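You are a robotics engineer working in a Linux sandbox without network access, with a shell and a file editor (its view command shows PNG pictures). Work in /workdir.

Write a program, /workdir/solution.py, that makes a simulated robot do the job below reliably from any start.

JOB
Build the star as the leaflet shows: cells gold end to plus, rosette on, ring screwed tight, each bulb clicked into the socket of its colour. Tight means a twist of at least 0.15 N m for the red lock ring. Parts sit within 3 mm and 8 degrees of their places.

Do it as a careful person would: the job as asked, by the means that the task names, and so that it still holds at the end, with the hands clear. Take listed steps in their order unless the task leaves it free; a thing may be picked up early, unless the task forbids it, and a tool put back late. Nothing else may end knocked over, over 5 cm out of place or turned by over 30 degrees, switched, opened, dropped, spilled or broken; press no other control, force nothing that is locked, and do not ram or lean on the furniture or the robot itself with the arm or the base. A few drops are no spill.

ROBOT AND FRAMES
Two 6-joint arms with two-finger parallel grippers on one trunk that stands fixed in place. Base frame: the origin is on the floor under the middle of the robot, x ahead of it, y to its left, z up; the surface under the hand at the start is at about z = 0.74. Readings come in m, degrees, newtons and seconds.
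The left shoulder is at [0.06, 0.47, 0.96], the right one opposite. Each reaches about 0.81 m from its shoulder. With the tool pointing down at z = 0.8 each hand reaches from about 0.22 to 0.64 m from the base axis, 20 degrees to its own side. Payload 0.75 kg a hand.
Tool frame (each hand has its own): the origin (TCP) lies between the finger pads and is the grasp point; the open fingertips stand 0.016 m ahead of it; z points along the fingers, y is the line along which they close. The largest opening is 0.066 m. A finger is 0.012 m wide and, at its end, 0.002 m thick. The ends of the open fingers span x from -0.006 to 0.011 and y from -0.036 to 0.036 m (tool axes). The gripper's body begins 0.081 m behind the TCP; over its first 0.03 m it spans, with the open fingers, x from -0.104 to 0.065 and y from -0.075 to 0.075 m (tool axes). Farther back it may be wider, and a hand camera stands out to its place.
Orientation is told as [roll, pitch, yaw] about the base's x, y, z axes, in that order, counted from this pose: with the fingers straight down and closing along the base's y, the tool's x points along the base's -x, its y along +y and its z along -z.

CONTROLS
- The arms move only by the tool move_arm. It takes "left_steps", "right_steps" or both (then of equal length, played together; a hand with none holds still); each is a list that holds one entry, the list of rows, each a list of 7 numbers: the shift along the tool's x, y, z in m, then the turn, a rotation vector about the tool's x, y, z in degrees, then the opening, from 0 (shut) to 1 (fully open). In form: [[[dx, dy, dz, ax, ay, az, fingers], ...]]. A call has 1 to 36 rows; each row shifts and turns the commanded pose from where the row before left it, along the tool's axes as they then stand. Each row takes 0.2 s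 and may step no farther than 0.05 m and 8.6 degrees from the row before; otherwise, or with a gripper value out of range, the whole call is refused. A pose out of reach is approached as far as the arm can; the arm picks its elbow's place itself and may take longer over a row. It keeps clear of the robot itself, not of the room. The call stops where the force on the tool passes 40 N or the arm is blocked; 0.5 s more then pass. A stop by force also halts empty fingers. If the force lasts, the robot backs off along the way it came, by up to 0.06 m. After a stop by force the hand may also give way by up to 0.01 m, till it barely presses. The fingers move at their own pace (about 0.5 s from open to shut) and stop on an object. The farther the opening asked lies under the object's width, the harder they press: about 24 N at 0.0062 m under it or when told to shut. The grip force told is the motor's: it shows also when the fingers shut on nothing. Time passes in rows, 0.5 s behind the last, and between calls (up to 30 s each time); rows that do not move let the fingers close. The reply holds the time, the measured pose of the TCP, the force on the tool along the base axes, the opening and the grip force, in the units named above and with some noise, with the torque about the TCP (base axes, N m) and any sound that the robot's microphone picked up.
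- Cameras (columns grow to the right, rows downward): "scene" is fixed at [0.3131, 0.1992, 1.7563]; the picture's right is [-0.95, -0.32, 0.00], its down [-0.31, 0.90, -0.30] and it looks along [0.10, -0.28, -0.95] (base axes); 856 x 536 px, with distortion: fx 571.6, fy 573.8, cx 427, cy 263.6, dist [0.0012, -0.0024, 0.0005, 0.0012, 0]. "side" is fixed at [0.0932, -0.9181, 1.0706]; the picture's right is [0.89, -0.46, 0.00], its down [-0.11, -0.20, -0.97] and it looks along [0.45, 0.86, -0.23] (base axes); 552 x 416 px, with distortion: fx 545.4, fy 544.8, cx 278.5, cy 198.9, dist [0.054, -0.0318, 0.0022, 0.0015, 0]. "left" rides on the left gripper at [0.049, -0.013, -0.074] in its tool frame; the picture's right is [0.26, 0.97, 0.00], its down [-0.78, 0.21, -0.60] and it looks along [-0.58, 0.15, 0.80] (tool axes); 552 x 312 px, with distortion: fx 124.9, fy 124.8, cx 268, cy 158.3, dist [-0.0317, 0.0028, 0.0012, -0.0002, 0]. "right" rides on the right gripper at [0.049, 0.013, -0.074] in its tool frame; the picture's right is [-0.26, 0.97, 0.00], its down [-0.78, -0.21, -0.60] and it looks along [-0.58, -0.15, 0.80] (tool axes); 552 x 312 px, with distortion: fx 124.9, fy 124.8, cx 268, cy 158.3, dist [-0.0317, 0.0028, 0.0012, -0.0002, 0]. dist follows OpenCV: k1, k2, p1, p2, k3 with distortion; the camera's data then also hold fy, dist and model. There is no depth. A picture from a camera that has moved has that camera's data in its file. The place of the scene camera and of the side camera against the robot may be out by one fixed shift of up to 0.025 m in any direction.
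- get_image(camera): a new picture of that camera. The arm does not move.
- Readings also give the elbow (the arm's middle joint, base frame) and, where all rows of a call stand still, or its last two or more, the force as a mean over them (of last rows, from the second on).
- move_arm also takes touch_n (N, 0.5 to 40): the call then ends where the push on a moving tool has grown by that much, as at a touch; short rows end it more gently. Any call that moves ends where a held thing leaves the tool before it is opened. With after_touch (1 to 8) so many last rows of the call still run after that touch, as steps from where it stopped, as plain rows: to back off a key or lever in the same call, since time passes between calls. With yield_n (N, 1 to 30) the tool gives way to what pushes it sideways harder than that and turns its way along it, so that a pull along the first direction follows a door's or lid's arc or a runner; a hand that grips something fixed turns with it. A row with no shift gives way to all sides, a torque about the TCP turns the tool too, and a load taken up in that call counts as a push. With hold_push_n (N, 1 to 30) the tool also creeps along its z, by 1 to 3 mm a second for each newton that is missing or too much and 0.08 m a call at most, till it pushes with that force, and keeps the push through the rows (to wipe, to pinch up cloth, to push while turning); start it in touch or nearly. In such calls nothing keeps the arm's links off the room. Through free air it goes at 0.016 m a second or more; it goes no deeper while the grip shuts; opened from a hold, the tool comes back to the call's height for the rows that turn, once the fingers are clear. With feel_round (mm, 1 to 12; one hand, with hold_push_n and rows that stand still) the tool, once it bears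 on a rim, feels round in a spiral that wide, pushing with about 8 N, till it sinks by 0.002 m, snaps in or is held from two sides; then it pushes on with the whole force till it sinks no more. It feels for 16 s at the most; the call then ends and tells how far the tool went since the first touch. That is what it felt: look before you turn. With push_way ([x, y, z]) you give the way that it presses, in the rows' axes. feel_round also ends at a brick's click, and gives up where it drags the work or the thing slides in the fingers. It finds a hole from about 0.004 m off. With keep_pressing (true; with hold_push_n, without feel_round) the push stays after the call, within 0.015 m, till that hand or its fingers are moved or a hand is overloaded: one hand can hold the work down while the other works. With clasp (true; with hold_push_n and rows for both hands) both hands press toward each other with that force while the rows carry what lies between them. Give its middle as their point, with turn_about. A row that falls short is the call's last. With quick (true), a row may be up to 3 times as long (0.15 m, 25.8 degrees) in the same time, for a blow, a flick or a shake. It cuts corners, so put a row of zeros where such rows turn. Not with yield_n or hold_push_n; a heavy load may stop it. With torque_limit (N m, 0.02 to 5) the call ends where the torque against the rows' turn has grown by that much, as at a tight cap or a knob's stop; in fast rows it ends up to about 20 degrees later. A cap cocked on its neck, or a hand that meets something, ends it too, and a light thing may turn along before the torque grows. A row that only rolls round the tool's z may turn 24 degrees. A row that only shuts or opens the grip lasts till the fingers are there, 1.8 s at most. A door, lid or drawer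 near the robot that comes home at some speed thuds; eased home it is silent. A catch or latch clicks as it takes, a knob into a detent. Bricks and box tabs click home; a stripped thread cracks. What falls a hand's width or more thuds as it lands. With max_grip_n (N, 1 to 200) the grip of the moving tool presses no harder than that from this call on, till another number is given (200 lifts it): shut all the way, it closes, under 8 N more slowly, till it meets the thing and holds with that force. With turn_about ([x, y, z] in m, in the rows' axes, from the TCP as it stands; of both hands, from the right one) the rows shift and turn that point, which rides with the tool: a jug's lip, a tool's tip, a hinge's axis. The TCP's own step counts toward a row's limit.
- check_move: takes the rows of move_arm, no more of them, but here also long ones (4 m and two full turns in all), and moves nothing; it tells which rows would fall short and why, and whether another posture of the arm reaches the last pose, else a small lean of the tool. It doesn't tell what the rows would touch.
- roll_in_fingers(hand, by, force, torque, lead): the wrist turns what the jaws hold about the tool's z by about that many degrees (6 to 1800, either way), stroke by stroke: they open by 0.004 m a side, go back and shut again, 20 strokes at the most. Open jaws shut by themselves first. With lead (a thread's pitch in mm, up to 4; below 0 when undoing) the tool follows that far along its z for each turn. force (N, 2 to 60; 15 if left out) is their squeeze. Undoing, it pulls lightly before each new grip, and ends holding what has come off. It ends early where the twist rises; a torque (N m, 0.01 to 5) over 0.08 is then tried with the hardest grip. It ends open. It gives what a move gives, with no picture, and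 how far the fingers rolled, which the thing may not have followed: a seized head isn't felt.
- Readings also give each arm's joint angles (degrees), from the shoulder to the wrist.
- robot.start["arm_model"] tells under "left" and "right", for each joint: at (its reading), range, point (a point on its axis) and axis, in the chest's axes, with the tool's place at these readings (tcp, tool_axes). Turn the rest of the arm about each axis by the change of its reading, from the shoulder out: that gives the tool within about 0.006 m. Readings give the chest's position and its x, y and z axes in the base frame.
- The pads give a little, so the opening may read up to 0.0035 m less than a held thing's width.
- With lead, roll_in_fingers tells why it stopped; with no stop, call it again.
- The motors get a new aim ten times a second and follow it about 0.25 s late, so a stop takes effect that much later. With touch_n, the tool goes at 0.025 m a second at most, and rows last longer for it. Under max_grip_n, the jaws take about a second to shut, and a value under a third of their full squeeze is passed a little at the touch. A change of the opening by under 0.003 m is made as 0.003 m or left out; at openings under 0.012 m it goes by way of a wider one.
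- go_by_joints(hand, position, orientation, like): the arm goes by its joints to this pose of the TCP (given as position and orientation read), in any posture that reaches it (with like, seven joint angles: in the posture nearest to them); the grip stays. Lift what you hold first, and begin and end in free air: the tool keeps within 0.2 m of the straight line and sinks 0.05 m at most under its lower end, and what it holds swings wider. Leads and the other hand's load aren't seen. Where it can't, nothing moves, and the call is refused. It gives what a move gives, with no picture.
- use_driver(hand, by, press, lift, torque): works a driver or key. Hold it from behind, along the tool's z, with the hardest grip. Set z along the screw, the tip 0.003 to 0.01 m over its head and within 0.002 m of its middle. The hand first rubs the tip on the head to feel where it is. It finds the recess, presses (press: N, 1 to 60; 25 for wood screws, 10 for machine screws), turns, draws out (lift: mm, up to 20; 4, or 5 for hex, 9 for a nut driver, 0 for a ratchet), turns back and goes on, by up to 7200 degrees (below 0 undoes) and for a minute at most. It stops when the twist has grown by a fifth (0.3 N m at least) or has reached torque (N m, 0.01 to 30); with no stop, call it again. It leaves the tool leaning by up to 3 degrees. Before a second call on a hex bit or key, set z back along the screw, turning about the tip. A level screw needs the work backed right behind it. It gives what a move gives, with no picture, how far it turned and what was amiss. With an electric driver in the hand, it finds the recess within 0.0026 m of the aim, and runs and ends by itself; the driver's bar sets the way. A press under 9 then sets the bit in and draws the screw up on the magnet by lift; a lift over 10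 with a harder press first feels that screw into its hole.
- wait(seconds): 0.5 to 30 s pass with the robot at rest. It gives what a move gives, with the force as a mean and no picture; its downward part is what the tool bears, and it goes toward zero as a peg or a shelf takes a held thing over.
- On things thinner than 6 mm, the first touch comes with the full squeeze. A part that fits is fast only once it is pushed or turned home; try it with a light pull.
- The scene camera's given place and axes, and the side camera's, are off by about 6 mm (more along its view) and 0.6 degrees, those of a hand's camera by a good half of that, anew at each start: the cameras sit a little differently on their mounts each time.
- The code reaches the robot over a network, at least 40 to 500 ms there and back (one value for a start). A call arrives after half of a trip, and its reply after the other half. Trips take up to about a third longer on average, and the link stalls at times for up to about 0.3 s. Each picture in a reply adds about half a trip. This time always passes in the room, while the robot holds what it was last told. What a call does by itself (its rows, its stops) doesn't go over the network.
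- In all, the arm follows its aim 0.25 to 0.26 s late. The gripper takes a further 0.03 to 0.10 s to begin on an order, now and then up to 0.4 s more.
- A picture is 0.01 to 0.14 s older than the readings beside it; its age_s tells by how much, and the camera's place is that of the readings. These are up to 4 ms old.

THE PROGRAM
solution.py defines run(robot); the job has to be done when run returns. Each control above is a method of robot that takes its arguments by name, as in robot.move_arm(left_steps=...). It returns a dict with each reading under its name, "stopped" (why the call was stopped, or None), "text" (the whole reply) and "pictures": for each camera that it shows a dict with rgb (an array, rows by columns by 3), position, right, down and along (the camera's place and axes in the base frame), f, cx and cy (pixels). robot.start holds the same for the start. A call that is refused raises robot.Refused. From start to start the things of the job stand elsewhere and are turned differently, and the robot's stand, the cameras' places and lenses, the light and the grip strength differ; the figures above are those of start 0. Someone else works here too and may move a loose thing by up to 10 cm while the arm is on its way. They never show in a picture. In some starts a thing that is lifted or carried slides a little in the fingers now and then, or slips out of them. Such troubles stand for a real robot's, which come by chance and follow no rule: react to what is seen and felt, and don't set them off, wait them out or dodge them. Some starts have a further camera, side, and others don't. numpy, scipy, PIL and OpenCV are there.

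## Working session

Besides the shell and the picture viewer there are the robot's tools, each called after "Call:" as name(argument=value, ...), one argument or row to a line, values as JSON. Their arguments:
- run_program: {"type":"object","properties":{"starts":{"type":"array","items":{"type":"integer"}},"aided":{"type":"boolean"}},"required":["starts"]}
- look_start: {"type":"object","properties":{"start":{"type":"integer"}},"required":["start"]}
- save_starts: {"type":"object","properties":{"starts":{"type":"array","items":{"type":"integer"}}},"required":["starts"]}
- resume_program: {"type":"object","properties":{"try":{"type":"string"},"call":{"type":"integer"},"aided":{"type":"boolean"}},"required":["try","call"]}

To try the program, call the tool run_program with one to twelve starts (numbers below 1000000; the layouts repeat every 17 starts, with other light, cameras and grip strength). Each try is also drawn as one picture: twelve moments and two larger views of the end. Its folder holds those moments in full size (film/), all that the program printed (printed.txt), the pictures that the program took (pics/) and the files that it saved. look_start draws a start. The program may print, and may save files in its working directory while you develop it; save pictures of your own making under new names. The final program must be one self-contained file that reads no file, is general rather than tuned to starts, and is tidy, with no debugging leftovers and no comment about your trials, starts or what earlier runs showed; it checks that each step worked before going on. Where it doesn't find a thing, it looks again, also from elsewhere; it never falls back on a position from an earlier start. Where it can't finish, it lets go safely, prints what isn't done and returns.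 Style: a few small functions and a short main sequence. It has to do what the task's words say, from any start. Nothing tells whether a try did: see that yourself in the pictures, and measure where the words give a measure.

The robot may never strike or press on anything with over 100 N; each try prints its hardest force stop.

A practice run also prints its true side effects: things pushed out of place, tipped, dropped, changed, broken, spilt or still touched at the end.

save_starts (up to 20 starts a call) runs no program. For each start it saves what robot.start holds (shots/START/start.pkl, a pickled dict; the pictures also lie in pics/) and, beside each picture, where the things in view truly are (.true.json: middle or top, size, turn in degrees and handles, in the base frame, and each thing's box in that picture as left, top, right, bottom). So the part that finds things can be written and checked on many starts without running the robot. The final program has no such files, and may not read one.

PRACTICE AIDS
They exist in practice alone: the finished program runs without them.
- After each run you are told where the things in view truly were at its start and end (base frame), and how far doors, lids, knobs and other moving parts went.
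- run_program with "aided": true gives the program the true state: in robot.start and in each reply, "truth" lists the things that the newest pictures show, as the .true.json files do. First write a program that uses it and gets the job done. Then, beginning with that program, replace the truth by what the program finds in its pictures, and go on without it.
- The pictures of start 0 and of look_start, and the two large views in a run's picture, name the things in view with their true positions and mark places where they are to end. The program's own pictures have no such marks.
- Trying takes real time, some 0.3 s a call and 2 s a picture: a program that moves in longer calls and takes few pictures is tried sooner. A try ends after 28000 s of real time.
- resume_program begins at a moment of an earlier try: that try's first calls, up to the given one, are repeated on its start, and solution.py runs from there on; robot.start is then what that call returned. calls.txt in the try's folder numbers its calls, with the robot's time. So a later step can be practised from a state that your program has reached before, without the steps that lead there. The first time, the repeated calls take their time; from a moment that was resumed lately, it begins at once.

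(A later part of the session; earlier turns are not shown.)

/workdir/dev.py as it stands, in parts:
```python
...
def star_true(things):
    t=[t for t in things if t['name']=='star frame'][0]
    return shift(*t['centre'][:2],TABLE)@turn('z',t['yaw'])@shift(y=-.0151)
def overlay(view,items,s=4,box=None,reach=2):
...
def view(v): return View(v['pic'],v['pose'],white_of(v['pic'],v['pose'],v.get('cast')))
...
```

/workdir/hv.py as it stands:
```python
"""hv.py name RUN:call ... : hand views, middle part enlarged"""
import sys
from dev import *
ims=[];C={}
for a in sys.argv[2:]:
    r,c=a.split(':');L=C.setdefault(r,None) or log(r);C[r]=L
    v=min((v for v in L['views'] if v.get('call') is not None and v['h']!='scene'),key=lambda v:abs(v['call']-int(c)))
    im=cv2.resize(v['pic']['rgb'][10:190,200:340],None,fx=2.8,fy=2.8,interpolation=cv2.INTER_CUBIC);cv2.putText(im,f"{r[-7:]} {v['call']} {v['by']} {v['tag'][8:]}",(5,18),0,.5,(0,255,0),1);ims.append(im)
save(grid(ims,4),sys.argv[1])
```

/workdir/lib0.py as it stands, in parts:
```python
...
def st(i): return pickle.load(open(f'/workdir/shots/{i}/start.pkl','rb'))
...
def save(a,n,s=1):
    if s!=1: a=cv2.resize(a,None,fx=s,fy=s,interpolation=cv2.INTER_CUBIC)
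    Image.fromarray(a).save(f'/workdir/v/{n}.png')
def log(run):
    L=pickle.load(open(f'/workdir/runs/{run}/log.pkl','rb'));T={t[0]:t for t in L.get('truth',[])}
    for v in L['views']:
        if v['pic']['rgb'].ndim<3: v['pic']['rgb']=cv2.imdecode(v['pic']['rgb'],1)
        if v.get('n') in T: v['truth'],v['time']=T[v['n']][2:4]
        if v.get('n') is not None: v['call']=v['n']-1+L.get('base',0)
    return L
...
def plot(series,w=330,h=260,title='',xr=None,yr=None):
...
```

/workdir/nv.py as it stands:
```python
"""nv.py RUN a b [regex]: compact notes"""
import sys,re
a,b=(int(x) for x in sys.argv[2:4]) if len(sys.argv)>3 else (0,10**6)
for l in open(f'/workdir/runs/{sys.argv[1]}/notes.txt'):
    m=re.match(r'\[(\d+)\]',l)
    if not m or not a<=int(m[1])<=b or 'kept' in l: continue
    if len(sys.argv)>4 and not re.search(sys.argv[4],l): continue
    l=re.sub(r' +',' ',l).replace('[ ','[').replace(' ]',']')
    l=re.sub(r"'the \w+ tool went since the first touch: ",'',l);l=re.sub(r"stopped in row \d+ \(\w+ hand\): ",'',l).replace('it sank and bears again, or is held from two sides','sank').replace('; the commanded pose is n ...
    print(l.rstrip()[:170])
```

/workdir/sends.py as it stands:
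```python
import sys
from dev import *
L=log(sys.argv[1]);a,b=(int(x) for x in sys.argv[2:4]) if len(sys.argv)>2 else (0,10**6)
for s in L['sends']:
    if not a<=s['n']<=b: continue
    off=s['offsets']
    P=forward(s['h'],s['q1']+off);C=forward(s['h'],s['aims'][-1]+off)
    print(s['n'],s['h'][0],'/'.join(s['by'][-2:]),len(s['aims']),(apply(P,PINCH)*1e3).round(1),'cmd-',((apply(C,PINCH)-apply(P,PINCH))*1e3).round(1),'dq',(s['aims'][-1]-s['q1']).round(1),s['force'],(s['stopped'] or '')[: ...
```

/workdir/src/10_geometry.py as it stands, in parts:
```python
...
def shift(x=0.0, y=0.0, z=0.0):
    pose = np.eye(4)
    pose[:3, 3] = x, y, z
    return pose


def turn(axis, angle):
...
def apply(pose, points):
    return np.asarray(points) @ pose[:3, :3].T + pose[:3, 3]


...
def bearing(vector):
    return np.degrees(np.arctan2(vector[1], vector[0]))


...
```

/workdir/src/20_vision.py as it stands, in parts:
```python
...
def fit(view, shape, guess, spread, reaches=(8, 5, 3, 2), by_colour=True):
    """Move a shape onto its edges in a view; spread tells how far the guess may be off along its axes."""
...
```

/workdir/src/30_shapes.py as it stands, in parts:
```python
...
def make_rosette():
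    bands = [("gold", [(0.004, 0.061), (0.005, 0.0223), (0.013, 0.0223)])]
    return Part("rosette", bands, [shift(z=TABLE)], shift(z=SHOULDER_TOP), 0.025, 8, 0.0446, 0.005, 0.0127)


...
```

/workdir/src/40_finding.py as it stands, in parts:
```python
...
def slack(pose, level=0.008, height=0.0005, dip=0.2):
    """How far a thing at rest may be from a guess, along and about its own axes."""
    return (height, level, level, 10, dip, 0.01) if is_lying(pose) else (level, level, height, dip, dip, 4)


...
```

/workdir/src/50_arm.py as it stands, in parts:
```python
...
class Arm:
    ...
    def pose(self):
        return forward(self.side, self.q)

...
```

```bash
cd /workdir && cat > t.py <<'E'
from dev import *
ims=[]
for run in [f'036_start{r}' for r in range(4,10)]+[f'034_start{r}' for r in range(4)]:
    L=log(run)
    for v in L['views']:
        if 'rosette' in v['tag'] and v['by'] in('line_up','install') and v['h']!='scene':
            V=view(v);T={t['name']:t for t in v['truth']}
            st_=star_true(v['truth']);ro=make_rosette()
            s=fit(V,star_shape,st_,slack(st_,level=.006,height=.003,dip=.5))
            g=shift(*T['gold rosette']['centre'])@shift(*(s.pose-st_)[:3,3])@shift(z=-.0065)
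            f=fit(V,ro.shape,g,(.004,.004,.004,3,3,.01),(12,8,5,3,2));f=fit(V,ro.shape,f.pose,(.004,.004,.004,3,3,.01),(4,3,2,2),False)
            if f.share<.55: continue
            R=turn('z',bearing(v['tool'][:3,1])-90)[:3,:3]
            print(run[-6:],v['call'],v['by'],v['h'],round(f.share,2),s.count,'err in heading frame',(R.T@(f.pose-g)[:3,3]*1e3).round(1),'tilt',(R.T@f.pose[:3,2]*57.3)[:2].round(1),'in tool',(apply(inv(v['tool']),apply(f.pose,[0,0,.01]))*1e3).round(1),'yaw',T['gold rosette']['yaw'],T['gold rosette']['size'],round(bearing(v['tool'][:3,1])-90))
            if v['call'] in(166,229) and run=='036_start6': ims.append(overlay(V,[(ro.shape,f.pose)],6,(180,20,380,190)))
save(np.hstack(ims),'a',.8)
E
python3 t.py
```

```text
start4 141 line_up left 0.79 41 err in heading frame [-1.2 -0.8  0.2] tilt [0.8 0. ] in tool [ 6.  -0.1 15. ] yaw 117.0 [0.122, 0.122, 0.013] 8
start4 150 install left 0.85 129 err in heading frame [-0.6 -0.9 -0.3] tilt [0.1 0.2] in tool [18.2  0.5 46.8] yaw 116.0 [0.122, 0.122, 0.013] 9
start5 182 line_up left 0.83 78 err in heading frame [-0.3 -1.1  0.3] tilt [-0.2 -0.1] in tool [ 3.4  0.8 11.9] yaw -123.0 [0.122, 0.122, 0.013] 86
start5 190 install left 0.8 140 err in heading frame [-0.2 -0.4  0.1] tilt [-0.1  0.7] in tool [ 4.2  0.8 46.4] yaw -123.0 [0.122, 0.122, 0.013] 86
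start6 166 line_up left 0.87 69 err in heading frame [-2.3 -1.1  0.6] tilt [-0.1 -0.3] in tool [ 5.8  0.1 13.7] yaw 141.0 [0.122, 0.122, 0.013] -97
start6 220 line_up left 0.86 44 err in heading frame [-1.  -1.   0.1] tilt [1.2 0.4] in tool [ 5.6  0.  13.7] yaw 89.0 [0.122, 0.122, 0.013] -138
start6 229 install left 0.89 116 err in heading frame [-0.6 -1.4 -0. ] tilt [-0.4 -0.3] in tool [18.6  0.6 46.3] yaw 88.0 [0.122, 0.122, 0.013] -139
start7 241 line_up left 0.69 24 err in heading frame [ 0.4 -0.3 -1.4] tilt [-0.6  0. ] in tool [ 8.   0.2 13.4] yaw -109.0 [0.122, 0.122, 0.013] -131
start7 250 install left 0.82 84 err in heading frame [ 0.9 -0.6 -1.3] tilt [-1.1 -0.3] in tool [24.  -0.3 41.4] yaw -119.0 [0.122, 0.122, 0.013] -133
start8 185 line_up left 0.78 41 err in heading frame [-1.7 -0.9  0.2] tilt [1.  0.6] in tool [ 9.2  0.1 14.4] yaw -165.0 [0.122, 0.122, 0.013] 36
start8 194 install left 0.88 142 err in heading frame [-1.1 -0.5  0.5] tilt [-0.   0.5] in tool [20.  -0.3 45.6] yaw -163.0 [0.122, 0.122, 0.013] 37
start9 192 line_up left 0.87 59 err in heading frame [ 0.7  0.3 -0.1] tilt [0.2 0.2] in tool [ 4.8  0.2 15.4] yaw 70.0 [0.122, 0.122, 0.013] 19
start9 214 line_up left 0.57 63 err in heading frame [ 1.  -1.7  2.9] tilt [ 2.2 -0.6] in tool [ 4.  -0.7 10.4] yaw 80.0 [0.122, 0.122, 0.013] 31
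start9 246 line_up left 0.83 93 err in heading frame [ 0.  -0.9  0.1] tilt [0.2 0.2] in tool [ 5.4  0.2 15.2] yaw 88.0 [0.122, 0.122, 0.013] 48
start9 254 install left 0.85 147 err in heading frame [-0.5 -0.6  0.5] tilt [0.7 0.3] in tool [12.5 -0.4 48.2] yaw 88.0 [0.122, 0.122, 0.013] 49
start0 160 line_up left 0.63 41 err in heading frame [-2.6 -0.4 -4.5] tilt [2.7 0.6] in tool [11.4 -0.  15.8] yaw -12.0 [0.122, 0.122, 0.013] -127
start0 168 install left 0.89 94 err in heading frame [-2.  -0.3 -0.4] tilt [-0.1  0.1] in tool [29.1 -0.3 34.4] yaw -15.0 [0.122, 0.122, 0.013] -125
start1 175 line_up left 0.87 47 err in heading frame [-1.7 -0.1  0.4] tilt [0.3 0.2] in tool [ 4.4  0.5 15.4] yaw -69.0 [0.122, 0.122, 0.013] 11
start1 183 install left 0.82 122 err in heading frame [-1.6  0.5  0.3] tilt [0.2 0.4] in tool [12.4 -0.3 46.3] yaw -66.0 [0.122, 0.122, 0.013] 10
start2 128 line_up left 0.8 38 err in heading frame [ 0.2  0.7 -0.4] tilt [0.5 0. ] in tool [ 6.9  0.  14.6] yaw -139.0 [0.122, 0.122, 0.013] 19
start2 136 install left 0.84 129 err in heading frame [ 0.2  0.9 -0.5] tilt [-0.   0.2] in tool [19.3  0.5 44.5] yaw -143.0 [0.122, 0.122, 0.013] 19
start3 132 line_up left 0.57 48 err in heading frame [-2.3 -1.1 -0.5] tilt [0.9 0. ] in tool [ 7.6 -0.3 12.4] yaw -65.0 [0.122, 0.122, 0.013] -126
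start3 140 install left 0.83 113 err in heading frame [-1.8 -1.2 -0.7] tilt [-0.9 -0.1] in tool [24.2 -0.1 41.2] yaw -65.0 [0.122, 0.122, 0.013] -127
```

```bash
cd /workdir && grep -n -E '^ *31[6-9]|^ *320' runs/036_start5/calls.txt | cut -c1-400; ls runs/036_start9 | head -40; cat > t.py <<'E'
from dev import *
L=log('036_start9')
v=[v for v in L['views'] if v['h']=='scene'][-1]
save(v['pic']['rgb'][100:400,250:650],'a',3)
E
python3 t.py; python3 nv.py 036_start9 340 500 'TROUBLE|====|grip|plan|detour'
```

```text
316:316 573.3 s go_by_joints
317:317 577.6 s move_arm
318:318 578.4 s go_by_joints
319:319 580.6 s move_arm
320:320 581.4 s go_by_joints
calls.txt
film
film.png
k1.pkl
k10.pkl
k11.pkl
k12.pkl
k13.pkl
k2.pkl
k3.pkl
k4.pkl
k5.pkl
k6.pkl
k7.pkl
k8.pkl
k9.pkl
log.pkl
notes.txt
pics
printed.txt
solution.py
[346] ===== 8 install white bulb t 689.2 287.5
[348] plan white bulb 3.7
[348] grip white bulb left (180, 15, 0) 0.023 1.8
[368] ===== 9 install blue bulb t 722.2 287.5
[370] plan blue bulb 5.1
[370] grip blue bulb right (0, -30, -10) 0.023 2.3
[390] ===== 10 install orange bulb t 727.5 764.9
[392] plan orange bulb inf
[392] detour 6.0
[392] grip orange bulb right (162, -35, 10) 0.023 5.5
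[410] plan orange bulb 2.9
[410] grip orange bulb right (0, -40, 0) 0.023 2.0
[429] ===== 11 install green bulb t 727.5 839.9
[431] plan green bulb 5.2
[431] grip green bulb right (180, 45, 10) 0.023 4.2
[454] ===== 12 install red bulb t 727.5 887.4
[456] plan red bulb 2.9
[456] grip red bulb right (0, -35, 0) 0.023 1.5
[475] ===== 13 install yellow bulb t 727.5 922.2
[477] plan yellow bulb inf
[477] detour inf
[477] TROUBLE the yellow bulb is out of reach
[478] plan yellow bulb inf
[478] detour inf
[478] TROUBLE the yellow bulb is out of reach
[479] plan yellow bulb inf
[479] detour inf
[479] TROUBLE the yellow bulb is out of reach
[480] plan yellow bulb inf
[480] detour inf
[480] TROUBLE the yellow bulb is out of reach
[481] plan yellow bulb inf
[481] detour inf
[481] TROUBLE the yellow bulb is out of reach
[482] plan yellow bulb inf
[482] detour inf
[482] TROUBLE the yellow bulb is out of reach
```

View /workdir/v/a.png

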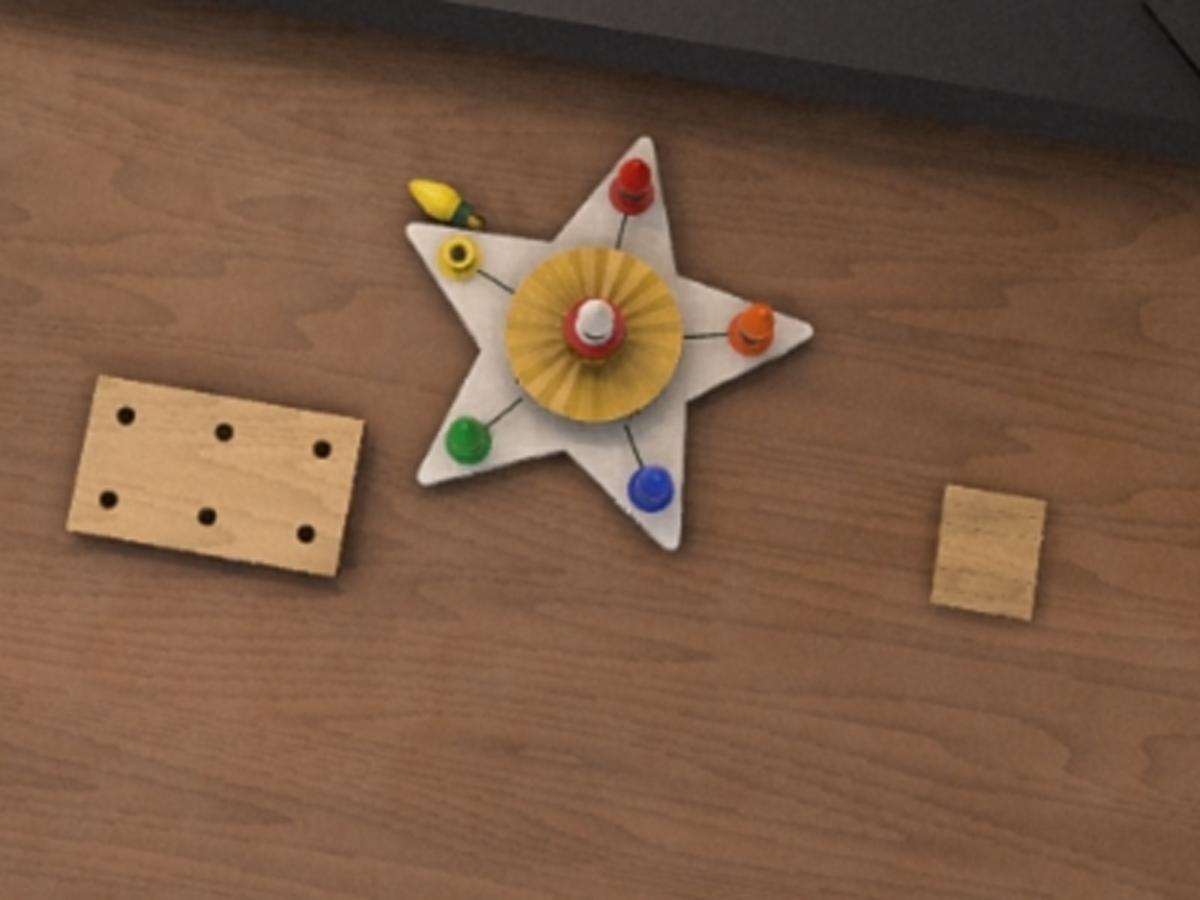

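```bash
cd /workdir && python3 nv.py 036_start6 330 592 'TROUBLE|====|grip|plan|detour|carry|close'; grep -h -i -E 'slip|left the tool' runs/03[4-6]*/notes.txt | head
```

```text
[331] close white bulb 0.53 0.94 [-0.6 -0.5 -0.2 -0.2 0.7 -0.]
[331] carry 0.2 [410. -160. 751.5]
[333] close white bulb 0.55 0.95 [-0.5 0. 0.2 -0. -1.2 0.]
[340] plan white bulb 3.3
[340] grip white bulb right (180, 15, 0) 0.023 1.4
[343] close white bulb 0.72 0.93 [-2.5 -0.9 0.9 1.2 -1.9 -0.]
[349] close white bulb 0.29 0.91 [-0.5 -0.6 0.5 -0.5 1.2 -0.]
[349] carry 1.9 [408.9 39.5 824.3]
[352] close white bulb 0.34 0.91 [-0. 0. 0.1 0.2 0.1 0.]
[362] close white bulb 0.29 0.96 [1.4 0.1 3.2 -0.3 1.2 0.]
[362] ===== 9 install yellow bulb t 758.4 836.4
[365] plan yellow bulb inf
[365] detour 3.7
[365] grip yellow bulb right (0, 15, 0) 0.023 1.1
[368] close yellow bulb 0.76 1.0 [-1.5 5.4 -0.3 -1. 0.4 -0.]
[374] close yellow bulb 0.53 0.95 [-0.5 0.5 -1.5 -0.4 -0.7 0.]
[374] carry 0.8 [290. -40. 751.5]
[376] close yellow bulb 0.43 0.88 [0.5 0.1 0.2 -0.4 0.4 0.]
[383] plan yellow bulb 2.7
[383] grip yellow bulb left (180, 30, 0) 0.023 1.6
[386] close yellow bulb 0.5 0.95 [-0.3 -1. 1.6 1.8 10.7 0.2]
[392] close yellow bulb 0.12 0.95 [0.1 -0.1 0.2 0.1 0.4 -0.]
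[392] carry inf [507.6 95.4 790.3]
[392] TROUBLE the hand has no room to put the yellow bulb
[392] carry 0.5 [292.4 -32.3 752.4]
[394] close yellow bulb 0.21 0.97 [-0. -0. 0.1 0.3 -0.1 0.]
[404] plan yellow bulb 3.3
[404] grip yellow bulb left (0, -30, 0) 0.023 1.6
[407] close yellow bulb 0.89 0.97 [-0.2 -0.9 1.7 0.2 -1.1 -0.]
[413] close yellow bulb 0.75 0.95 [-0.6 0.2 0.2 0.1 -0.1 -0.]
[413] carry 1.6 [507.6 95.4 790.3]
[416] close yellow bulb 0.33 0.94 [0.4 -0. -0.1 -0. 0.2 0.]
[424] close yellow bulb 0.44 0.87 [0.7 -7.3 -1.3 -1.1 2.1 -0.]
[424] ===== 10 install green bulb t 975.8 896.1
[426] plan green bulb 4.4
[426] grip green bulb right (0, -35, 0) 0.023 1.6
[429] close green bulb 0.81 0.92 [-0.4 -4.1 1.7 -1. -1.6 0.]
[435] close green bulb 0.61 0.97 [-0.1 0.2 -0.1 0. -0.2 -0.]
[435] carry 2.1 [379.3 153.4 790.2]
[438] close green bulb 0.27 0.91 [-0.5 0.1 -0. 0.7 4.5 0.]
[446] close green bulb 0.39 0.79 [0.5 -0.1 -1.3 -0.4 -2.2 0.]
[446] ===== 11 install red bulb t 983.3 1024.5
[449] plan red bulb 7.3
[449] detour 3.3
[449] grip red bulb right (180, 0, 0) 0.023 1.2
[452] close red bulb 0.87 0.98 [0.4 -3.9 -3.3 1.3 -2.2 0.]
[458] close red bulb 0.8 0.95 [-0.3 -0.3 -0.5 -0.7 2.6 -0.]
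[458] carry 0.1 [490. -520. 751.5]
[460] close red bulb 0.72 0.95 [-0.4 0. 0.3 -0.1 -1. -0.]
[467] plan red bulb 2.5
[467] grip red bulb right (180, 45, 0) 0.023 1.9
[470] close red bulb 0.5 0.86 [0.7 -5.6 -2. 2.6 -7.1 -0.1]
[476] close red bulb 0.14 0.96 [-1. -0.1 0.7 4.7 -4.5 -0.]
[476] carry 0.4 [490.3 -31.4 789.8]
[479] close red bulb 0.62 0.96 [-0.2 -0.1 1.8 -5.3 -2.7 -0.]
[488] carry 0.2 [490.3 -31.4 789.8]
[490] close red bulb 0.32 0.82 [0.8 0.1 -0.3 1.8 -0.2 -0.]
[499] carry 0.2 [490. -31.5 789.8]
[501] TROUBLE the red bulb slipped from the fingers
[506] plan red bulb inf
[506] detour 5.6
[506] grip red bulb right (18, 30, 10) 0.023 5.8
[509] close red bulb 0.77 0.98 [-1. 0. -0.9 0.4 -7.9 -0.]
[515] close red bulb 0.31 0.93 [-1. 0.4 -1. 15.2 1.3 -0.1]
[515] carry 0.3 [410. -160. 751.5]
[517] close red bulb 0.35 0.93 [0.2 0.2 0. -0.4 0.1 0.]
[524] plan red bulb 2.5
[524] grip red bulb right (0, -35, 0) 0.023 1.5
[527] close red bulb 0.85 0.98 [-1.2 -0.2 -0.8 1.9 -1.5 0.]
[533] close red bulb 0.68 0.95 [-1. 0.3 -0. 0.1 0.4 -0.]
[533] carry 0.9 [490. -31.6 790.]
[535] close red bulb 0.53 0.98 [-0.1 0. -0.1 0.1 -0.3 -0.]
[543] close red bulb 0.62 0.87 [0.9 -0. -1.5 2.2 -3. 0.]
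[543] ===== 12 install blue bulb t 983.3 1240.3
[545] plan blue bulb 3.8
[545] grip blue bulb right (0, -40, -10) 0.023 3.0
[548] close blue bulb 0.76 0.97 [-0.7 -1.3 -1. 3.3 0.3 0.]
[554] close blue bulb 0.76 0.98 [-0.3 0.3 -0. -0.4 -0.2 -0.]
[554] carry 0.8 [291.6 51.4 789.6]
[558] close blue bulb 0.6 0.94 [-1.6 0.5 1. -0.1 -1.3 0.]
[566] close blue bulb 0.63 0.92 [-0.7 -1.2 -1.3 4.9 -1.7 0.]
[566] ===== 13 install orange bulb t 983.3 1295.6
[568] plan orange bulb 4.0
[568] grip orange bulb right (0, -35, -10) 0.023 2.5
[571] close orange bulb 0.86 0.97 [-1.8 -3.5 -0.4 1.3 -1.5 -0.]
[577] close orange bulb 0.65 0.97 [1.7 -0.1 0.1 -0.3 0.8 0.]
[577] carry 1.4 [359.3 -63.5 790.]
[580] close orange bulb 0.25 0.95 [1.4 -0.4 1.3 -0.8 -2.6 -0.]
[588] close orange bulb 0.37 0.87 [6.2 2.5 -0.7 4.1 0.3 0.]
[159] TROUBLE the left hand was stopped in row 5 (left hand): the held thing left the tool; the commanded pose is now the measured one
[239]   twist [405.3  -2.8 802.2] -48.2 -0.03 0.0 [1.5, -1.5, -2.5] ['stopped in row 4 (left hand): the held thing left the tool'] 
[319] TROUBLE the right hand was stopped in row 8 (right hand): the held thing left the tool; the commanded pose is now the measured one
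[501] TROUBLE the red bulb slipped from the fingers
```

```bash
cd /workdir && python3 nv.py 036_start8 385 460 'TROUBLE|====|grip|plan|detour|over|in |pressed|felt';  python3 nv.py 036_start7 355 392; grep -h "twists" runs/036*/notes.txt;  grep -h " seat " runs/036*/notes.txt | cut -d']' -f2- | sort | uniq | head -70
```

```text
[386] ===== 11 install blue bulb t 717.3 747.7
[388] plan blue bulb 3.3
[388] grip blue bulb right (180, 45, 10) 0.023 2.7
[400] hover False
[403] hover False
[406] over [0.6 0.2 14.8] 0.2
[407] in [2.8 -0.4 6.] 0.5
[408] pressed [16.8 -29. -5.8] 6.4 False [14.7, 4.3, 16.4]
[412] hover False
[415] over [-1. -0.8 11.9] 0.2
[416] in [0.2 0.9 1.7] 0.2
[417] pressed [6.4 -34. -26.3] 9.4 False [6.1, 4.2, 17.3]
[421] hover False
[424] over [-0.2 -0.5 12.3] 0.2
[425] in [-0.2 -0.9 -1.4] 0.2
[426] pressed [3.4 -41.6 -35.5] 11.9 False [0.6, 5.9, 21.1]
[428] TROUBLE the blue bulb did not go into its seat
[441] plan blue bulb 3.0
[441] grip blue bulb right (0, -35, 0) 0.023 1.5
[452] hover [0.7 1.7 0. 0. -0. -0.3]
[454] over [0.2 -0.6 12.7] 0.2
[455] in [0.3 0. 1.3] 0.1
[456] pressed [2.3 -4.7 -0.2] 5.9 True [15.5, 17.7, 22.2]
[460] ===== 12 install yellow bulb t 717.3 857.2
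[361] plan white bulb 2.5
[361] grip white bulb right (180, 45, 0) 0.023 1.9
[364] close white bulb 0.41 0.96 [0.2 -2.2 2.5 3.2 -0.6 -0.]
[367] down [0.2 -2.2 2.5 3.2 -0.6 -0.] [-1.3 -0. -0.5]
[370] close white bulb 0.18 0.93 [0.6 0.1 2.1 3.2 -8.5 -0.]
[370] carry 0.3 [390.6 9.5 824.2]
[373] close white bulb 0.32 0.96 [0.3 0.1 0.9 2.5 -0.5 0.]
[373] hover False
[376] over [1. 0.2 14.8] 0.4
[377] in [1.1 1.2 14.3] 0.8
[379] felt [5.1 -3.1 12.5] 4.8
[380] pressed [21.3 -35.4 -18.4] 6.5 False [5.8, 2.8, 5.9]
[382] carry 0.4 [390.5 9.4 824.2]
[384] close white bulb 0.14 0.57 [-0.8 -0.6 -0.1 1.8 2.7 0.]
[384] hover False
[387] over [-0.2 -0. 12.8] 0.0
[388] in [-0.2 0.1 0.1] 0.1
[389] pressed [5.1 -9.5 -11.7] 6.8 False [1.7, 16.6, 23.1]
[391] carry 0.4 [390.3 9.5 824.2]
[238]   twists [0.42 0.51] [403.3  -3.2 813.5] [8.0, 8.6, 9.5] []
[277]   twists [0.37 0.42] [403.1  34.5 807.9] [1.4, -3.4, 7.5] []
[317]   twists [0.33 0.48 0.54] [408.5  39.7 813.2] [13.2, -18.2, 12.8] []
[338]   twists [0.32 0.47 0.51] [391.1  11.  810.2] [-6.7, 6.4, 7.4] ['stops so far: 2, the hardest at 40 N']
[282]   twists [0.4  0.55] [408.4  28.8 810.4] [9.8, -13.8, 11.6] []
[343]   twists [0.38 0.45] [376.3  43.5 812.6] [6.0, -9.4, 11.9] []
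   seat False False
   seat [ 0.1  0.1  1.   0.4  1.9 -0. ] True
   seat [ 0.1  0.3 -1.2  1.2 -0.5 -0. ] True
   seat [ 0.1 -0.6  1.2 -0.9  0.1  0. ] True
   seat [ 0.1 -3.5 -1.6 -0.2  0.1  0. ] True
   seat [ 0.2  2.1 -5.4 -0.9 -1.7 -0. ] True
   seat [ 0.2 -1.  -2.2  2.6  2.8 -0. ] True
   seat [ 0.4  0.3 -1.5 -1.6  9.5  0.1] True
   seat [ 0.4 -2.3  0.4 -1.4 -0.4  0. ] True
   seat [ 0.5 -0.4 -0.5 -1.9 -2.6  0. ] True
   seat [ 0.6  1.7  0.1 -0.4 -2.2 -0. ] True
   seat [ 0.7 -7.3 -1.3 -1.1  2.1 -0. ] True
   seat [ 0.9  0.6  3.4  1.  -0.9 -0. ] True
   seat [ 0.9 -0.  -1.5  2.2 -3.   0. ] True
   seat [ 1.1 -0.3 -1.5 -1.8  4.9  0. ] True
   seat [ 1.1 -1.8 -0.1 -1.2 -1.1  0. ] True
   seat [ 1.2  0.3  0.5  0.9  5.4 -0. ] True
   seat [ 1.3  0.6 -1.3 -0.9 -1.6  0. ] True
   seat [ 1.3  0.9 -1.9 -3.4  1.   0. ] True
   seat [ 1.3 -0.6 -1.4 -4.9  6.3  0. ] True
   seat [ 1.4  0.1  3.2 -0.3  1.2  0. ] True
   seat [ 1.8 -0.5 -1.9  0.  -0.1  0. ] True
   seat [ 2.  -0.3 -2.   2.9  5.7  0.1] True
   seat [ 3.4  1.9  1.9 -1.5 -1.4 -0. ] True
   seat [ 4.3 -1.7  1.9  0.3 -2.5  0. ] True
   seat [ 4.9 -7.1  0.8  0.5  0.5  0.1] False
   seat [ 5.   2.5  3.9 -0.7 -0.5  0. ] False
   seat [ 6.2  2.5 -0.7  4.1  0.3  0. ] True
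   seat [-0.  -0.1  0.8  1.5  1.5  0. ] True
   seat [-0.1  0.2 -1.3 -5.7  1.2 -0. ] True
   seat [-0.2 -1.3 -0.7  4.5 -4.3  0. ] True
   seat [-0.3 -1.2  1.5  1.9 -0.5 -0. ] True
   seat [-0.3 -2.8  0.7 -1.5  0.1 -0. ] True
   seat [-0.4  0.8 -0.1  2.5  0.5 -0. ] True
   seat [-0.4  3.2  0.9  2.5  8.2  0. ] True
   seat [-0.4 -2.9  0.9  1.   0.2 -0. ] True
   seat [-0.6  0.8  0.8  0.5  0.8  0. ] True
   seat [-0.6  0.9 -1.3 -0.6 -0.3  0. ] True
   seat [-0.6 -0.  -1.4 -0.1  5.   0. ] True
   seat [-0.7 -0.5 -0.9 -1.1 -0.3 -0. ] True
   seat [-0.7 -1.2 -1.3  4.9 -1.7  0. ] True
   seat [-0.8  1.  -0.7 -1.2 -0.5 -0. ] True
   seat [-0.8 -0.4 -1.  -5.6  1.3  0. ] True
   seat [-1.   0.2 -0.4  0.2 -0.3 -0. ] True
   seat [-1.  -2.3 -0.2 -2.4 -2.3 -0. ] True
   seat [-1.1 -0.1 -1.   3.2 -2.3 -0.1] True
   seat [-1.2 -1.3 -1.8  6.5 -3.3 -0. ] True
   seat [-1.2 -2.2 -0.6 -2.5 -0.3 -0. ] True
   seat [-1.4  1.7 -5.7  1.5  3.5 -0. ] True
   seat [-1.4 -0.1  0.2  0.2 -0.6 -0. ] True
   seat [-1.5 -0.3  0.3 -0.2 -0.5  0. ] True
   seat [-2.4  1.7 -1.8 -0.9  2.3  0. ] True
```

```bash
cd /workdir && python3 nv.py 036_start7 0 215 'TROUBLE|====|grip|plan|detour|slid|carry'; python3 sends.py 036_start7 0 230 | grep -B4 -A3 'stopped in'
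```

```text
[0] ===== 1 get_ready t 0.0 0.0
[27] TROUBLE the right hand was the force on the tool passed its limit at 40 N (the readings are from after the stop)
[55] TROUBLE the right hand was the force on the tool passed its limit at 40 N (the readings are from after the stop)
[86] ===== 2 slide_star t 190.9 227.5
[87] slide [640.9 -114.8 -10.4] [390. 10. -62.5] ['cell', 'green bulb']
[87] grip green bulb right (180, 0, 0) 0.023 1.0
[96] carry 0.0 [370. -440. 751.5]
[105] grip cell right (0, 15, 0) 0.014 2.6
[114] carry 0.1 [250. -160. 747.]
[125] grip star frame right (40, 35, 0) 0.026 1.5
[166] slid [4.6 0.9 1.1 0. 0. 5.2]
[166] ===== 3 install cell t 394.6 433.1
[167] plan cell inf
[167] detour 6.0
[167] grip cell left (-90, 15, 0) 0.05 5.6
[176] carry 0.1 [450. 240. 747.]
[185] plan cell 3.0
[185] grip cell left (0, 0, 0) 0.014 2.0
[194] carry 1.4 [426.7 27.9 762.8]
[205] ===== 4 install cell t 505.6 433.1
[207] plan cell 3.5
[207] grip cell right (0, 15, 0) 0.014 2.6
18 r travel/follow 21 [ 635.5 -127.7  928.1] cmd- [0.9 0.9 3.9] dq [ 0.1  0.1 -0.9 -0.2  0.3 -0.1] [-22.5, -12.7, -3.3]  42.6
20 r travel/follow 19 [ 586.  -161.4  902.2] cmd- [ 0.8 -0.6 21.6] dq [-0.1 -2.7  1.2  0.  -0.6 -0.5] [28.2, 15.4, 2.5]  5.5
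22 r travel/follow 17 [ 511.1 -203.6  880.7] cmd- [ 0.5 -0.3 12.6] dq [ 0.  -1.6  0.3 -0.3 -0.2  0.4] [11.1, 3.4, -7.1]  4.9
24 r travel/follow 26 [ 481.7 -219.4  949.7] cmd- [ 1.1  2.1 16.6] dq [ 0.2 -1.6 -0.5 -0.4  0.2  0.6] [1.2, -1.9, -7.2]  6.6
26 r travel/follow 15 [ 656.7 -118.6  909.2] cmd- [ -2.5   1.2 -27.1] dq [ 0.3  2.   0.8 -0.6 -0.8  0.7] [10.4, 7.3, -0.5] stopped in row 15 (right hand): the forc 5.1
27 r travel/follow 22 [ 249.6 -599.3  992.3] cmd- [-3.2  1.8  5.4] dq [ 3.1 -0.6 -0.7 -3.6  1.6  4.1] [9.4, -5.8, 2.5]  5.5
31 l travel/follow 22 [522.6   2.1 935.7] cmd- [ 3.3  0.8 -3.8] dq [-0.   0.7 -0.7  1.  -0.  -0.5] [-18.0, 17.2, -3.1]  40.8
33 l travel/follow 19 [493.2  29.6 902.8] cmd- [ 2.   0.9 -2.6] dq [-0.2  0.8 -1.1  1.   0.5 -0.4] [-16.4, 18.7, -3.0]  5.3
--
46 r travel/follow 19 [ 590.  -159.5  926.3] cmd- [-3.  -2.5 -2.5] dq [-0.  -0.2  0.7 -0.2  0.5  0. ] [23.3, 12.7, 1.0]  5.7
48 r travel/follow 16 [ 515.3 -199.6  901.6] cmd- [-3.7 -4.4 -8.4] dq [ 0.1  0.1  0.9 -0.6 -1.   0.6] [11.9, 5.4, -4.0]  4.9
50 r travel/follow 26 [ 482.6 -218.8  969.3] cmd- [ 0.4  1.4 -3. ] dq [ 0.2  0.7 -0.7 -0.1  0.8 -0. ] [-0.8, -1.0, -7.4]  6.6
52 r travel/follow 15 [ 657.8 -115.6  914.8] cmd- [ -3.5  -1.8 -32.7] dq [ 0.1  2.4  0.6 -0.2 -0.  -0. ] [-22.5, -18.0, 0.4]  4.6
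54 r travel/follow 14 [ 656.4 -117.2  918.4] cmd- [-71.9 -40.8   5.3] dq [ -4.8 -11.1  13.5  18.9  15.6  45.5] [14.5, 10.5, 0.3] stopped in row 4 (right hand): the force 2.2
55 r travel/follow 22 [ 252.7 -601.8  994.9] cmd- [-6.4  4.3  2.9] dq [ 2.2 -1.3  0.4 -2.6  1.3  3.7] [8.6, -7.1, 2.5]  5.5
59 l travel/follow 22 [520.2   2.5 934. ] cmd- [ 5.8  0.3 -2.1] dq [-0.   1.5 -2.3  1.3  0.8 -0.3] [-16.4, 18.2, -2.7]  42.5
61 l travel/follow 19 [491.8  27.2 904.2] cmd- [ 3.4  3.3 -3.9] dq [ 0.   0.5 -0.2  1.3  0.  -0.4] [-16.4, 17.7, -2.8]  5.3
```

```bash
cd /workdir && grep -B1 -E "seat.*False" runs/036*/notes.txt; python3 hv.py a 036_start7:430 036_start4:262 036_start8:325 036_start9:368 036_start6:362 036_start5:330 036_start5:303 036_start7:364
```

```text
runs/036_start6/notes.txt-[446]     close green bulb 0.39 0.79 [ 0.5 -0.1 -1.3 -0.4 -2.2  0. ]
runs/036_start6/notes.txt:[446]   seat False False
--
runs/036_start7/notes.txt-[205]     close cell 0.39 0.78 [ 4.1  0.7  0.3 -3.2 -4.2 -0. ]
runs/036_start7/notes.txt:[205]   seat False False
--
runs/036_start7/notes.txt-[430]     close white bulb 0.11 0.87 [ 4.9 -7.1  0.8  0.5  0.5  0.1]
runs/036_start7/notes.txt:[430]   seat [ 4.9 -7.1  0.8  0.5  0.5  0.1] False
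--
runs/036_start9/notes.txt-[368]     close white bulb 0.19 0.98 [ 5.   2.5  3.9 -0.7 -0.5  0. ]
runs/036_start9/notes.txt:[368]   seat [ 5.   2.5  3.9 -0.7 -0.5  0. ] False
```

```bash
cd /workdir && cat > t.py <<'E'
from dev import *
print([ (j['range']) for j in st(0)['arm_model']['right']['joints']] if 'joints' in st(0)['arm_model']['right'] else st(0)['arm_model']['right'])
L=pickle.load(open('runs/036_start7/log.pkl','rb'))
for s in L['sends']:
    if s['n']<86 and s['by'][-2]=='travel': print(s['n'],s['h'],s['q1'].round(1),s['aims'][-1].round(1),s['force'],(s['stopped'] or '')[:20])
ims=[];X=[]
for r in range(4,10):
    L=pickle.load(open(f'runs/036_start{r}/log.pkl','rb'))
    X+=[(s['q1'][1],s['q1'][2],s['aims'][-1][1]-s['q1'][1],norm(s['force'])) for s in L['sends'] if s['by'][-2]!='bear' and not s['o']]
X=np.array(X)
save(np.hstack([plot([(X[:,0],X[:,2],(255,0,0))],w=600,h=400,title='dq2 vs q2',yr=(-5,4)),plot([(X[:,1],X[:,3],(255,0,0))],w=600,h=400,title='F vs q3')]),'b')
E
python3 t.py
```

```text
{'at': [24.81, 7.7, 0.0, 82.23, 0.1, 90.69, 24.73], 'range': [[-175.0, 175.0], [-104.0, 70.0], [0.0, 0.0], [2.0, 178.0], [-175.0, 175.0], [-105.0, 126.0], [-175.0, 175.0]], 'point': [[0.06, -0.47, -0.0481], [0.06, -0.47, 0.0], [0.06, -0.47, 0.0], [0.15, -0.4284, 0.2893], [0.3316, -0.3444, 0.2896], [0.4223, -0.3025, 0.2897], [0.4212, -0.3028, 0.185]], 'axis': [[0.0, 0.0, 1.0], [-0.4197, 0.9077, 0.0], [0.0, 0.0, 0.0], [-0.4197, 0.9077, 0.0], [0.9077, 0.4197, 0.0014], [-0.4197, 0.9077, 0.0018], [-0.0105, -0.0029, -0.9999]], 'slides': [False, False, False, False, False, False, False], 'tcp': [0.4203, -0.303, 0.09], 'tool_axes': [[-1.0, -0.0006, 0.0097], [-0.0006, 1.0, -0.0028], [-0.0097, -0.0029, -0.9999]]}
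0 left [ 35.3 -23.2 124.6  -1.1  78.3   0.5] [ 34.5 -24.7 124.6   0.2  78.3  -0.5] [8.9, 5.4, 3.7] 
2 right [-35.4 -23.9 124.2   1.   78.8  -0.6] [-34.6 -24.7 124.6  -0.   78.3   0.5] [8.5, -5.5, 3.0] 
5 left [-45.   50.6  35.7  -0.2  67.3  -0.1] [-45.1  50.7  36.4   0.2  66.3  -0.1] [-18.7, 18.8, -5.0] 
7 left [-46.6  59.4  21.5   4.9  89.6 -91.2] [-46.8  58.1  24.9   5.4  87.5 -91.7] [-13.7, 15.6, -2.6] 
9 left [-50.8  42.9  70.5  48.2  26.1 -62.3] [-50.9  41.2  70.6  48.6  26.1 -62.4] [11.3, -13.0, -5.2] 
11 left [-42.1  39.4  53.8 -11.1  56.6  41.7] [-42.1  37.7  53.6 -10.6  56.8  41.5] [7.6, -8.0, -3.2] 
13 left [-38.4  56.9  36.6 -26.3  60.6  49.7] [-38.4  57.6  35.9 -26.   60.4  49.6] [-4.3, 2.5, 2.3] 
15 left [-43.1  58.2  24.2  -5.7  88.2  91.8] [-43.4  58.1  24.9  -5.1  87.5  91.7] [-15.8, 15.4, -3.2] 
17 left [ 35.6 -22.9 124.6  -1.4  78.1   1.3] [ 34.5 -24.7 124.6   0.2  78.3  -0.8] [7.9, 4.2, 3.4] 
18 right [30.7 57.  24.8  0.1 72.1  0.2] [30.8 57.2 23.9 -0.1 72.4  0.1] [-22.5, -12.7, -3.3] 
20 right [ 28.8  53.4  33.6   5.4  83.7 -91.6] [ 28.7  50.8  34.8   5.5  83.1 -92.1] [28.2, 15.4, 2.5] 
22 right [  22.5   20.3  113.3   93.1   21.1 -112.2] [  22.5   18.7  113.6   92.8   20.9 -111.8] [11.1, 3.4, -7.1] 
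24 right [ 34.3  10.4 102.1 -14.6  38.7  47.7] [ 34.6   8.8 101.6 -15.   38.9  48.3] [1.2, -1.9, -7.2] 
26 right [ 36.8  62.4  21.8 -24.   67.1  45.3] [ 37.1  64.4  22.6 -24.5  66.3  46. ] [10.4, 7.3, -0.5] stopped in row 15 (r
27 right [-37.6 -24.  125.3   3.8  77.2  -3.6] [-34.6 -24.7 124.6   0.2  78.8   0.5] [9.4, -5.8, 2.5] 
31 left [-45.1  50.   37.   -0.8  66.4   0.4] [-45.1  50.7  36.3   0.2  66.4  -0.2] [-18.0, 17.2, -3.1] 
33 left [-46.7  57.3  25.9   4.4  87.1 -91.3] [-46.8  58.2  24.8   5.4  87.6 -91.7] [-16.4, 18.7, -3.0] 
35 left [-50.7  42.7  71.   47.3  25.5 -62. ] [-50.9  41.2  70.6  48.6  26.1 -62.4] [11.3, -14.9, -4.9] 
37 left [-42.   39.   55.  -11.8  56.1  42.2] [-42.1  37.7  53.5 -10.6  56.8  41.5] [2.5, -4.4, -5.1] 
39 left [-38.6  56.2  38.2 -27.   59.6  50.1] [-38.4  57.7  35.8 -26.   60.4  49.6] [-20.1, 14.6, -0.3] 
41 left [-43.3  56.9  26.8  -6.1  86.6  91.9] [-43.4  58.2  24.8  -5.1  87.6  91.7] [-15.4, 14.3, -2.8] 
43 left [ 35.7 -22.7 125.   -1.5  77.9   1.5] [ 34.5 -24.7 124.6   0.2  78.3  -0.8] [8.9, 4.9, 3.9] 
44 right [30.8 54.7 24.5 -0.1 72.1  0.1] [30.8 57.2 23.8 -0.1 72.4  0.1] [-21.4, -12.9, -3.9] 
46 right [ 28.8  51.   34.1   5.6  82.6 -92.2] [ 28.7  50.8  34.8   5.5  83.1 -92.1] [23.3, 12.7, 1.0] 
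48 right [  22.4   18.6  112.7   93.4   21.9 -112.4] [  22.5   18.7  113.6   92.8   20.9 -111.8] [11.9, 5.4, -4.0] 
50 right [ 34.4   8.1 102.3 -14.9  38.1  48.3] [ 34.6   8.8 101.6 -15.   38.9  48.3] [-0.8, -1.0, -7.4] 
52 right [ 37.   62.   21.9 -24.3  66.4  46. ] [ 37.1  64.4  22.5 -24.5  66.3  46. ] [-22.5, -18.0, 0.4] 
54 right [ 36.9  61.9  21.3 -24.   67.5  46.6] [32.2 50.8 34.8 -5.1 83.1 92.1] [14.5, 10.5, 0.3] stopped in row 4 (ri
55 right [-36.8 -23.3 124.2   2.8  77.5  -3.2] [-34.6 -24.7 124.6   0.2  78.8   0.5] [8.6, -7.1, 2.5] 
59 left [-45.1  49.3  38.6  -1.1  65.6   0.2] [-45.1  50.8  36.3   0.2  66.4  -0.1] [-16.4, 18.2, -2.7] 
61 left [-46.8  57.7  24.8   4.1  87.6 -91.3] [-46.8  58.2  24.7   5.4  87.6 -91.7] [-16.4, 17.7, -2.8] 
63 left [-50.9  43.1  70.4  47.1  25.8 -62.3] [-50.8  41.2  70.5  48.6  26.1 -62.4] [11.8, -15.1, -4.6] 
65 left [-42.2  39.2  54.7 -12.   56.3  42.2] [-42.1  37.7  53.5 -10.6  56.8  41.5] [4.0, -4.2, -4.2] 
67 left [-38.7  57.5  36.3 -27.2  60.2  50. ] [-38.4  57.7  35.8 -26.   60.4  49.6] [-21.6, 15.7, -0.5] 
69 left [-43.3  57.9  24.9  -6.6  87.5  91.8] [-43.4  58.2  24.7  -5.1  87.6  91.7] [-3.7, 4.4, 0.5] 
71 left [ 35.7 -22.5 125.4  -1.6  77.4   1.7] [ 34.5 -24.7 124.6   0.2  78.3  -0.8] [8.6, 4.0, 3.9] 
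72 right [30.8 55.6 24.2  0.1 72.5 -0.6] [30.8 57.3 23.7 -0.1 72.5  0.1] [-21.5, -13.3, -4.6] 
74 right [ 28.8  51.2  34.9   5.4  82.9 -92.9] [ 28.7  50.8  34.7   5.5  83.1 -92.1] [26.7, 17.2, 3.7] 
76 right [  22.1   18.6  113.2   92.4   22.2 -112.4] [  22.5   18.7  113.5   92.8   20.9 -111.8] [12.3, 4.8, -5.2] 
78 right [ 34.3   8.6 102.5 -14.8  38.4  47.1] [ 34.6   8.9 101.6 -15.   38.9  48.3] [-0.1, -1.3, -6.7] 
80 right [ 37.   62.2  24.1 -24.4  65.4  45.4] [ 37.1  64.5  22.4 -24.5  66.4  46. ] [-19.7, -15.7, -0.2] 
82 right [32.4 51.3 34.8 -5.4 82.9 91.4] [32.2 50.8 34.7 -5.1 83.1 92.1] [25.3, 16.9, 3.2] 
84 right [-36.9 -23.6 124.2   2.8  77.6  -3. ] [-34.6 -24.7 124.6   0.2  78.3   0.5] [8.9, -5.7, 4.6] 
```

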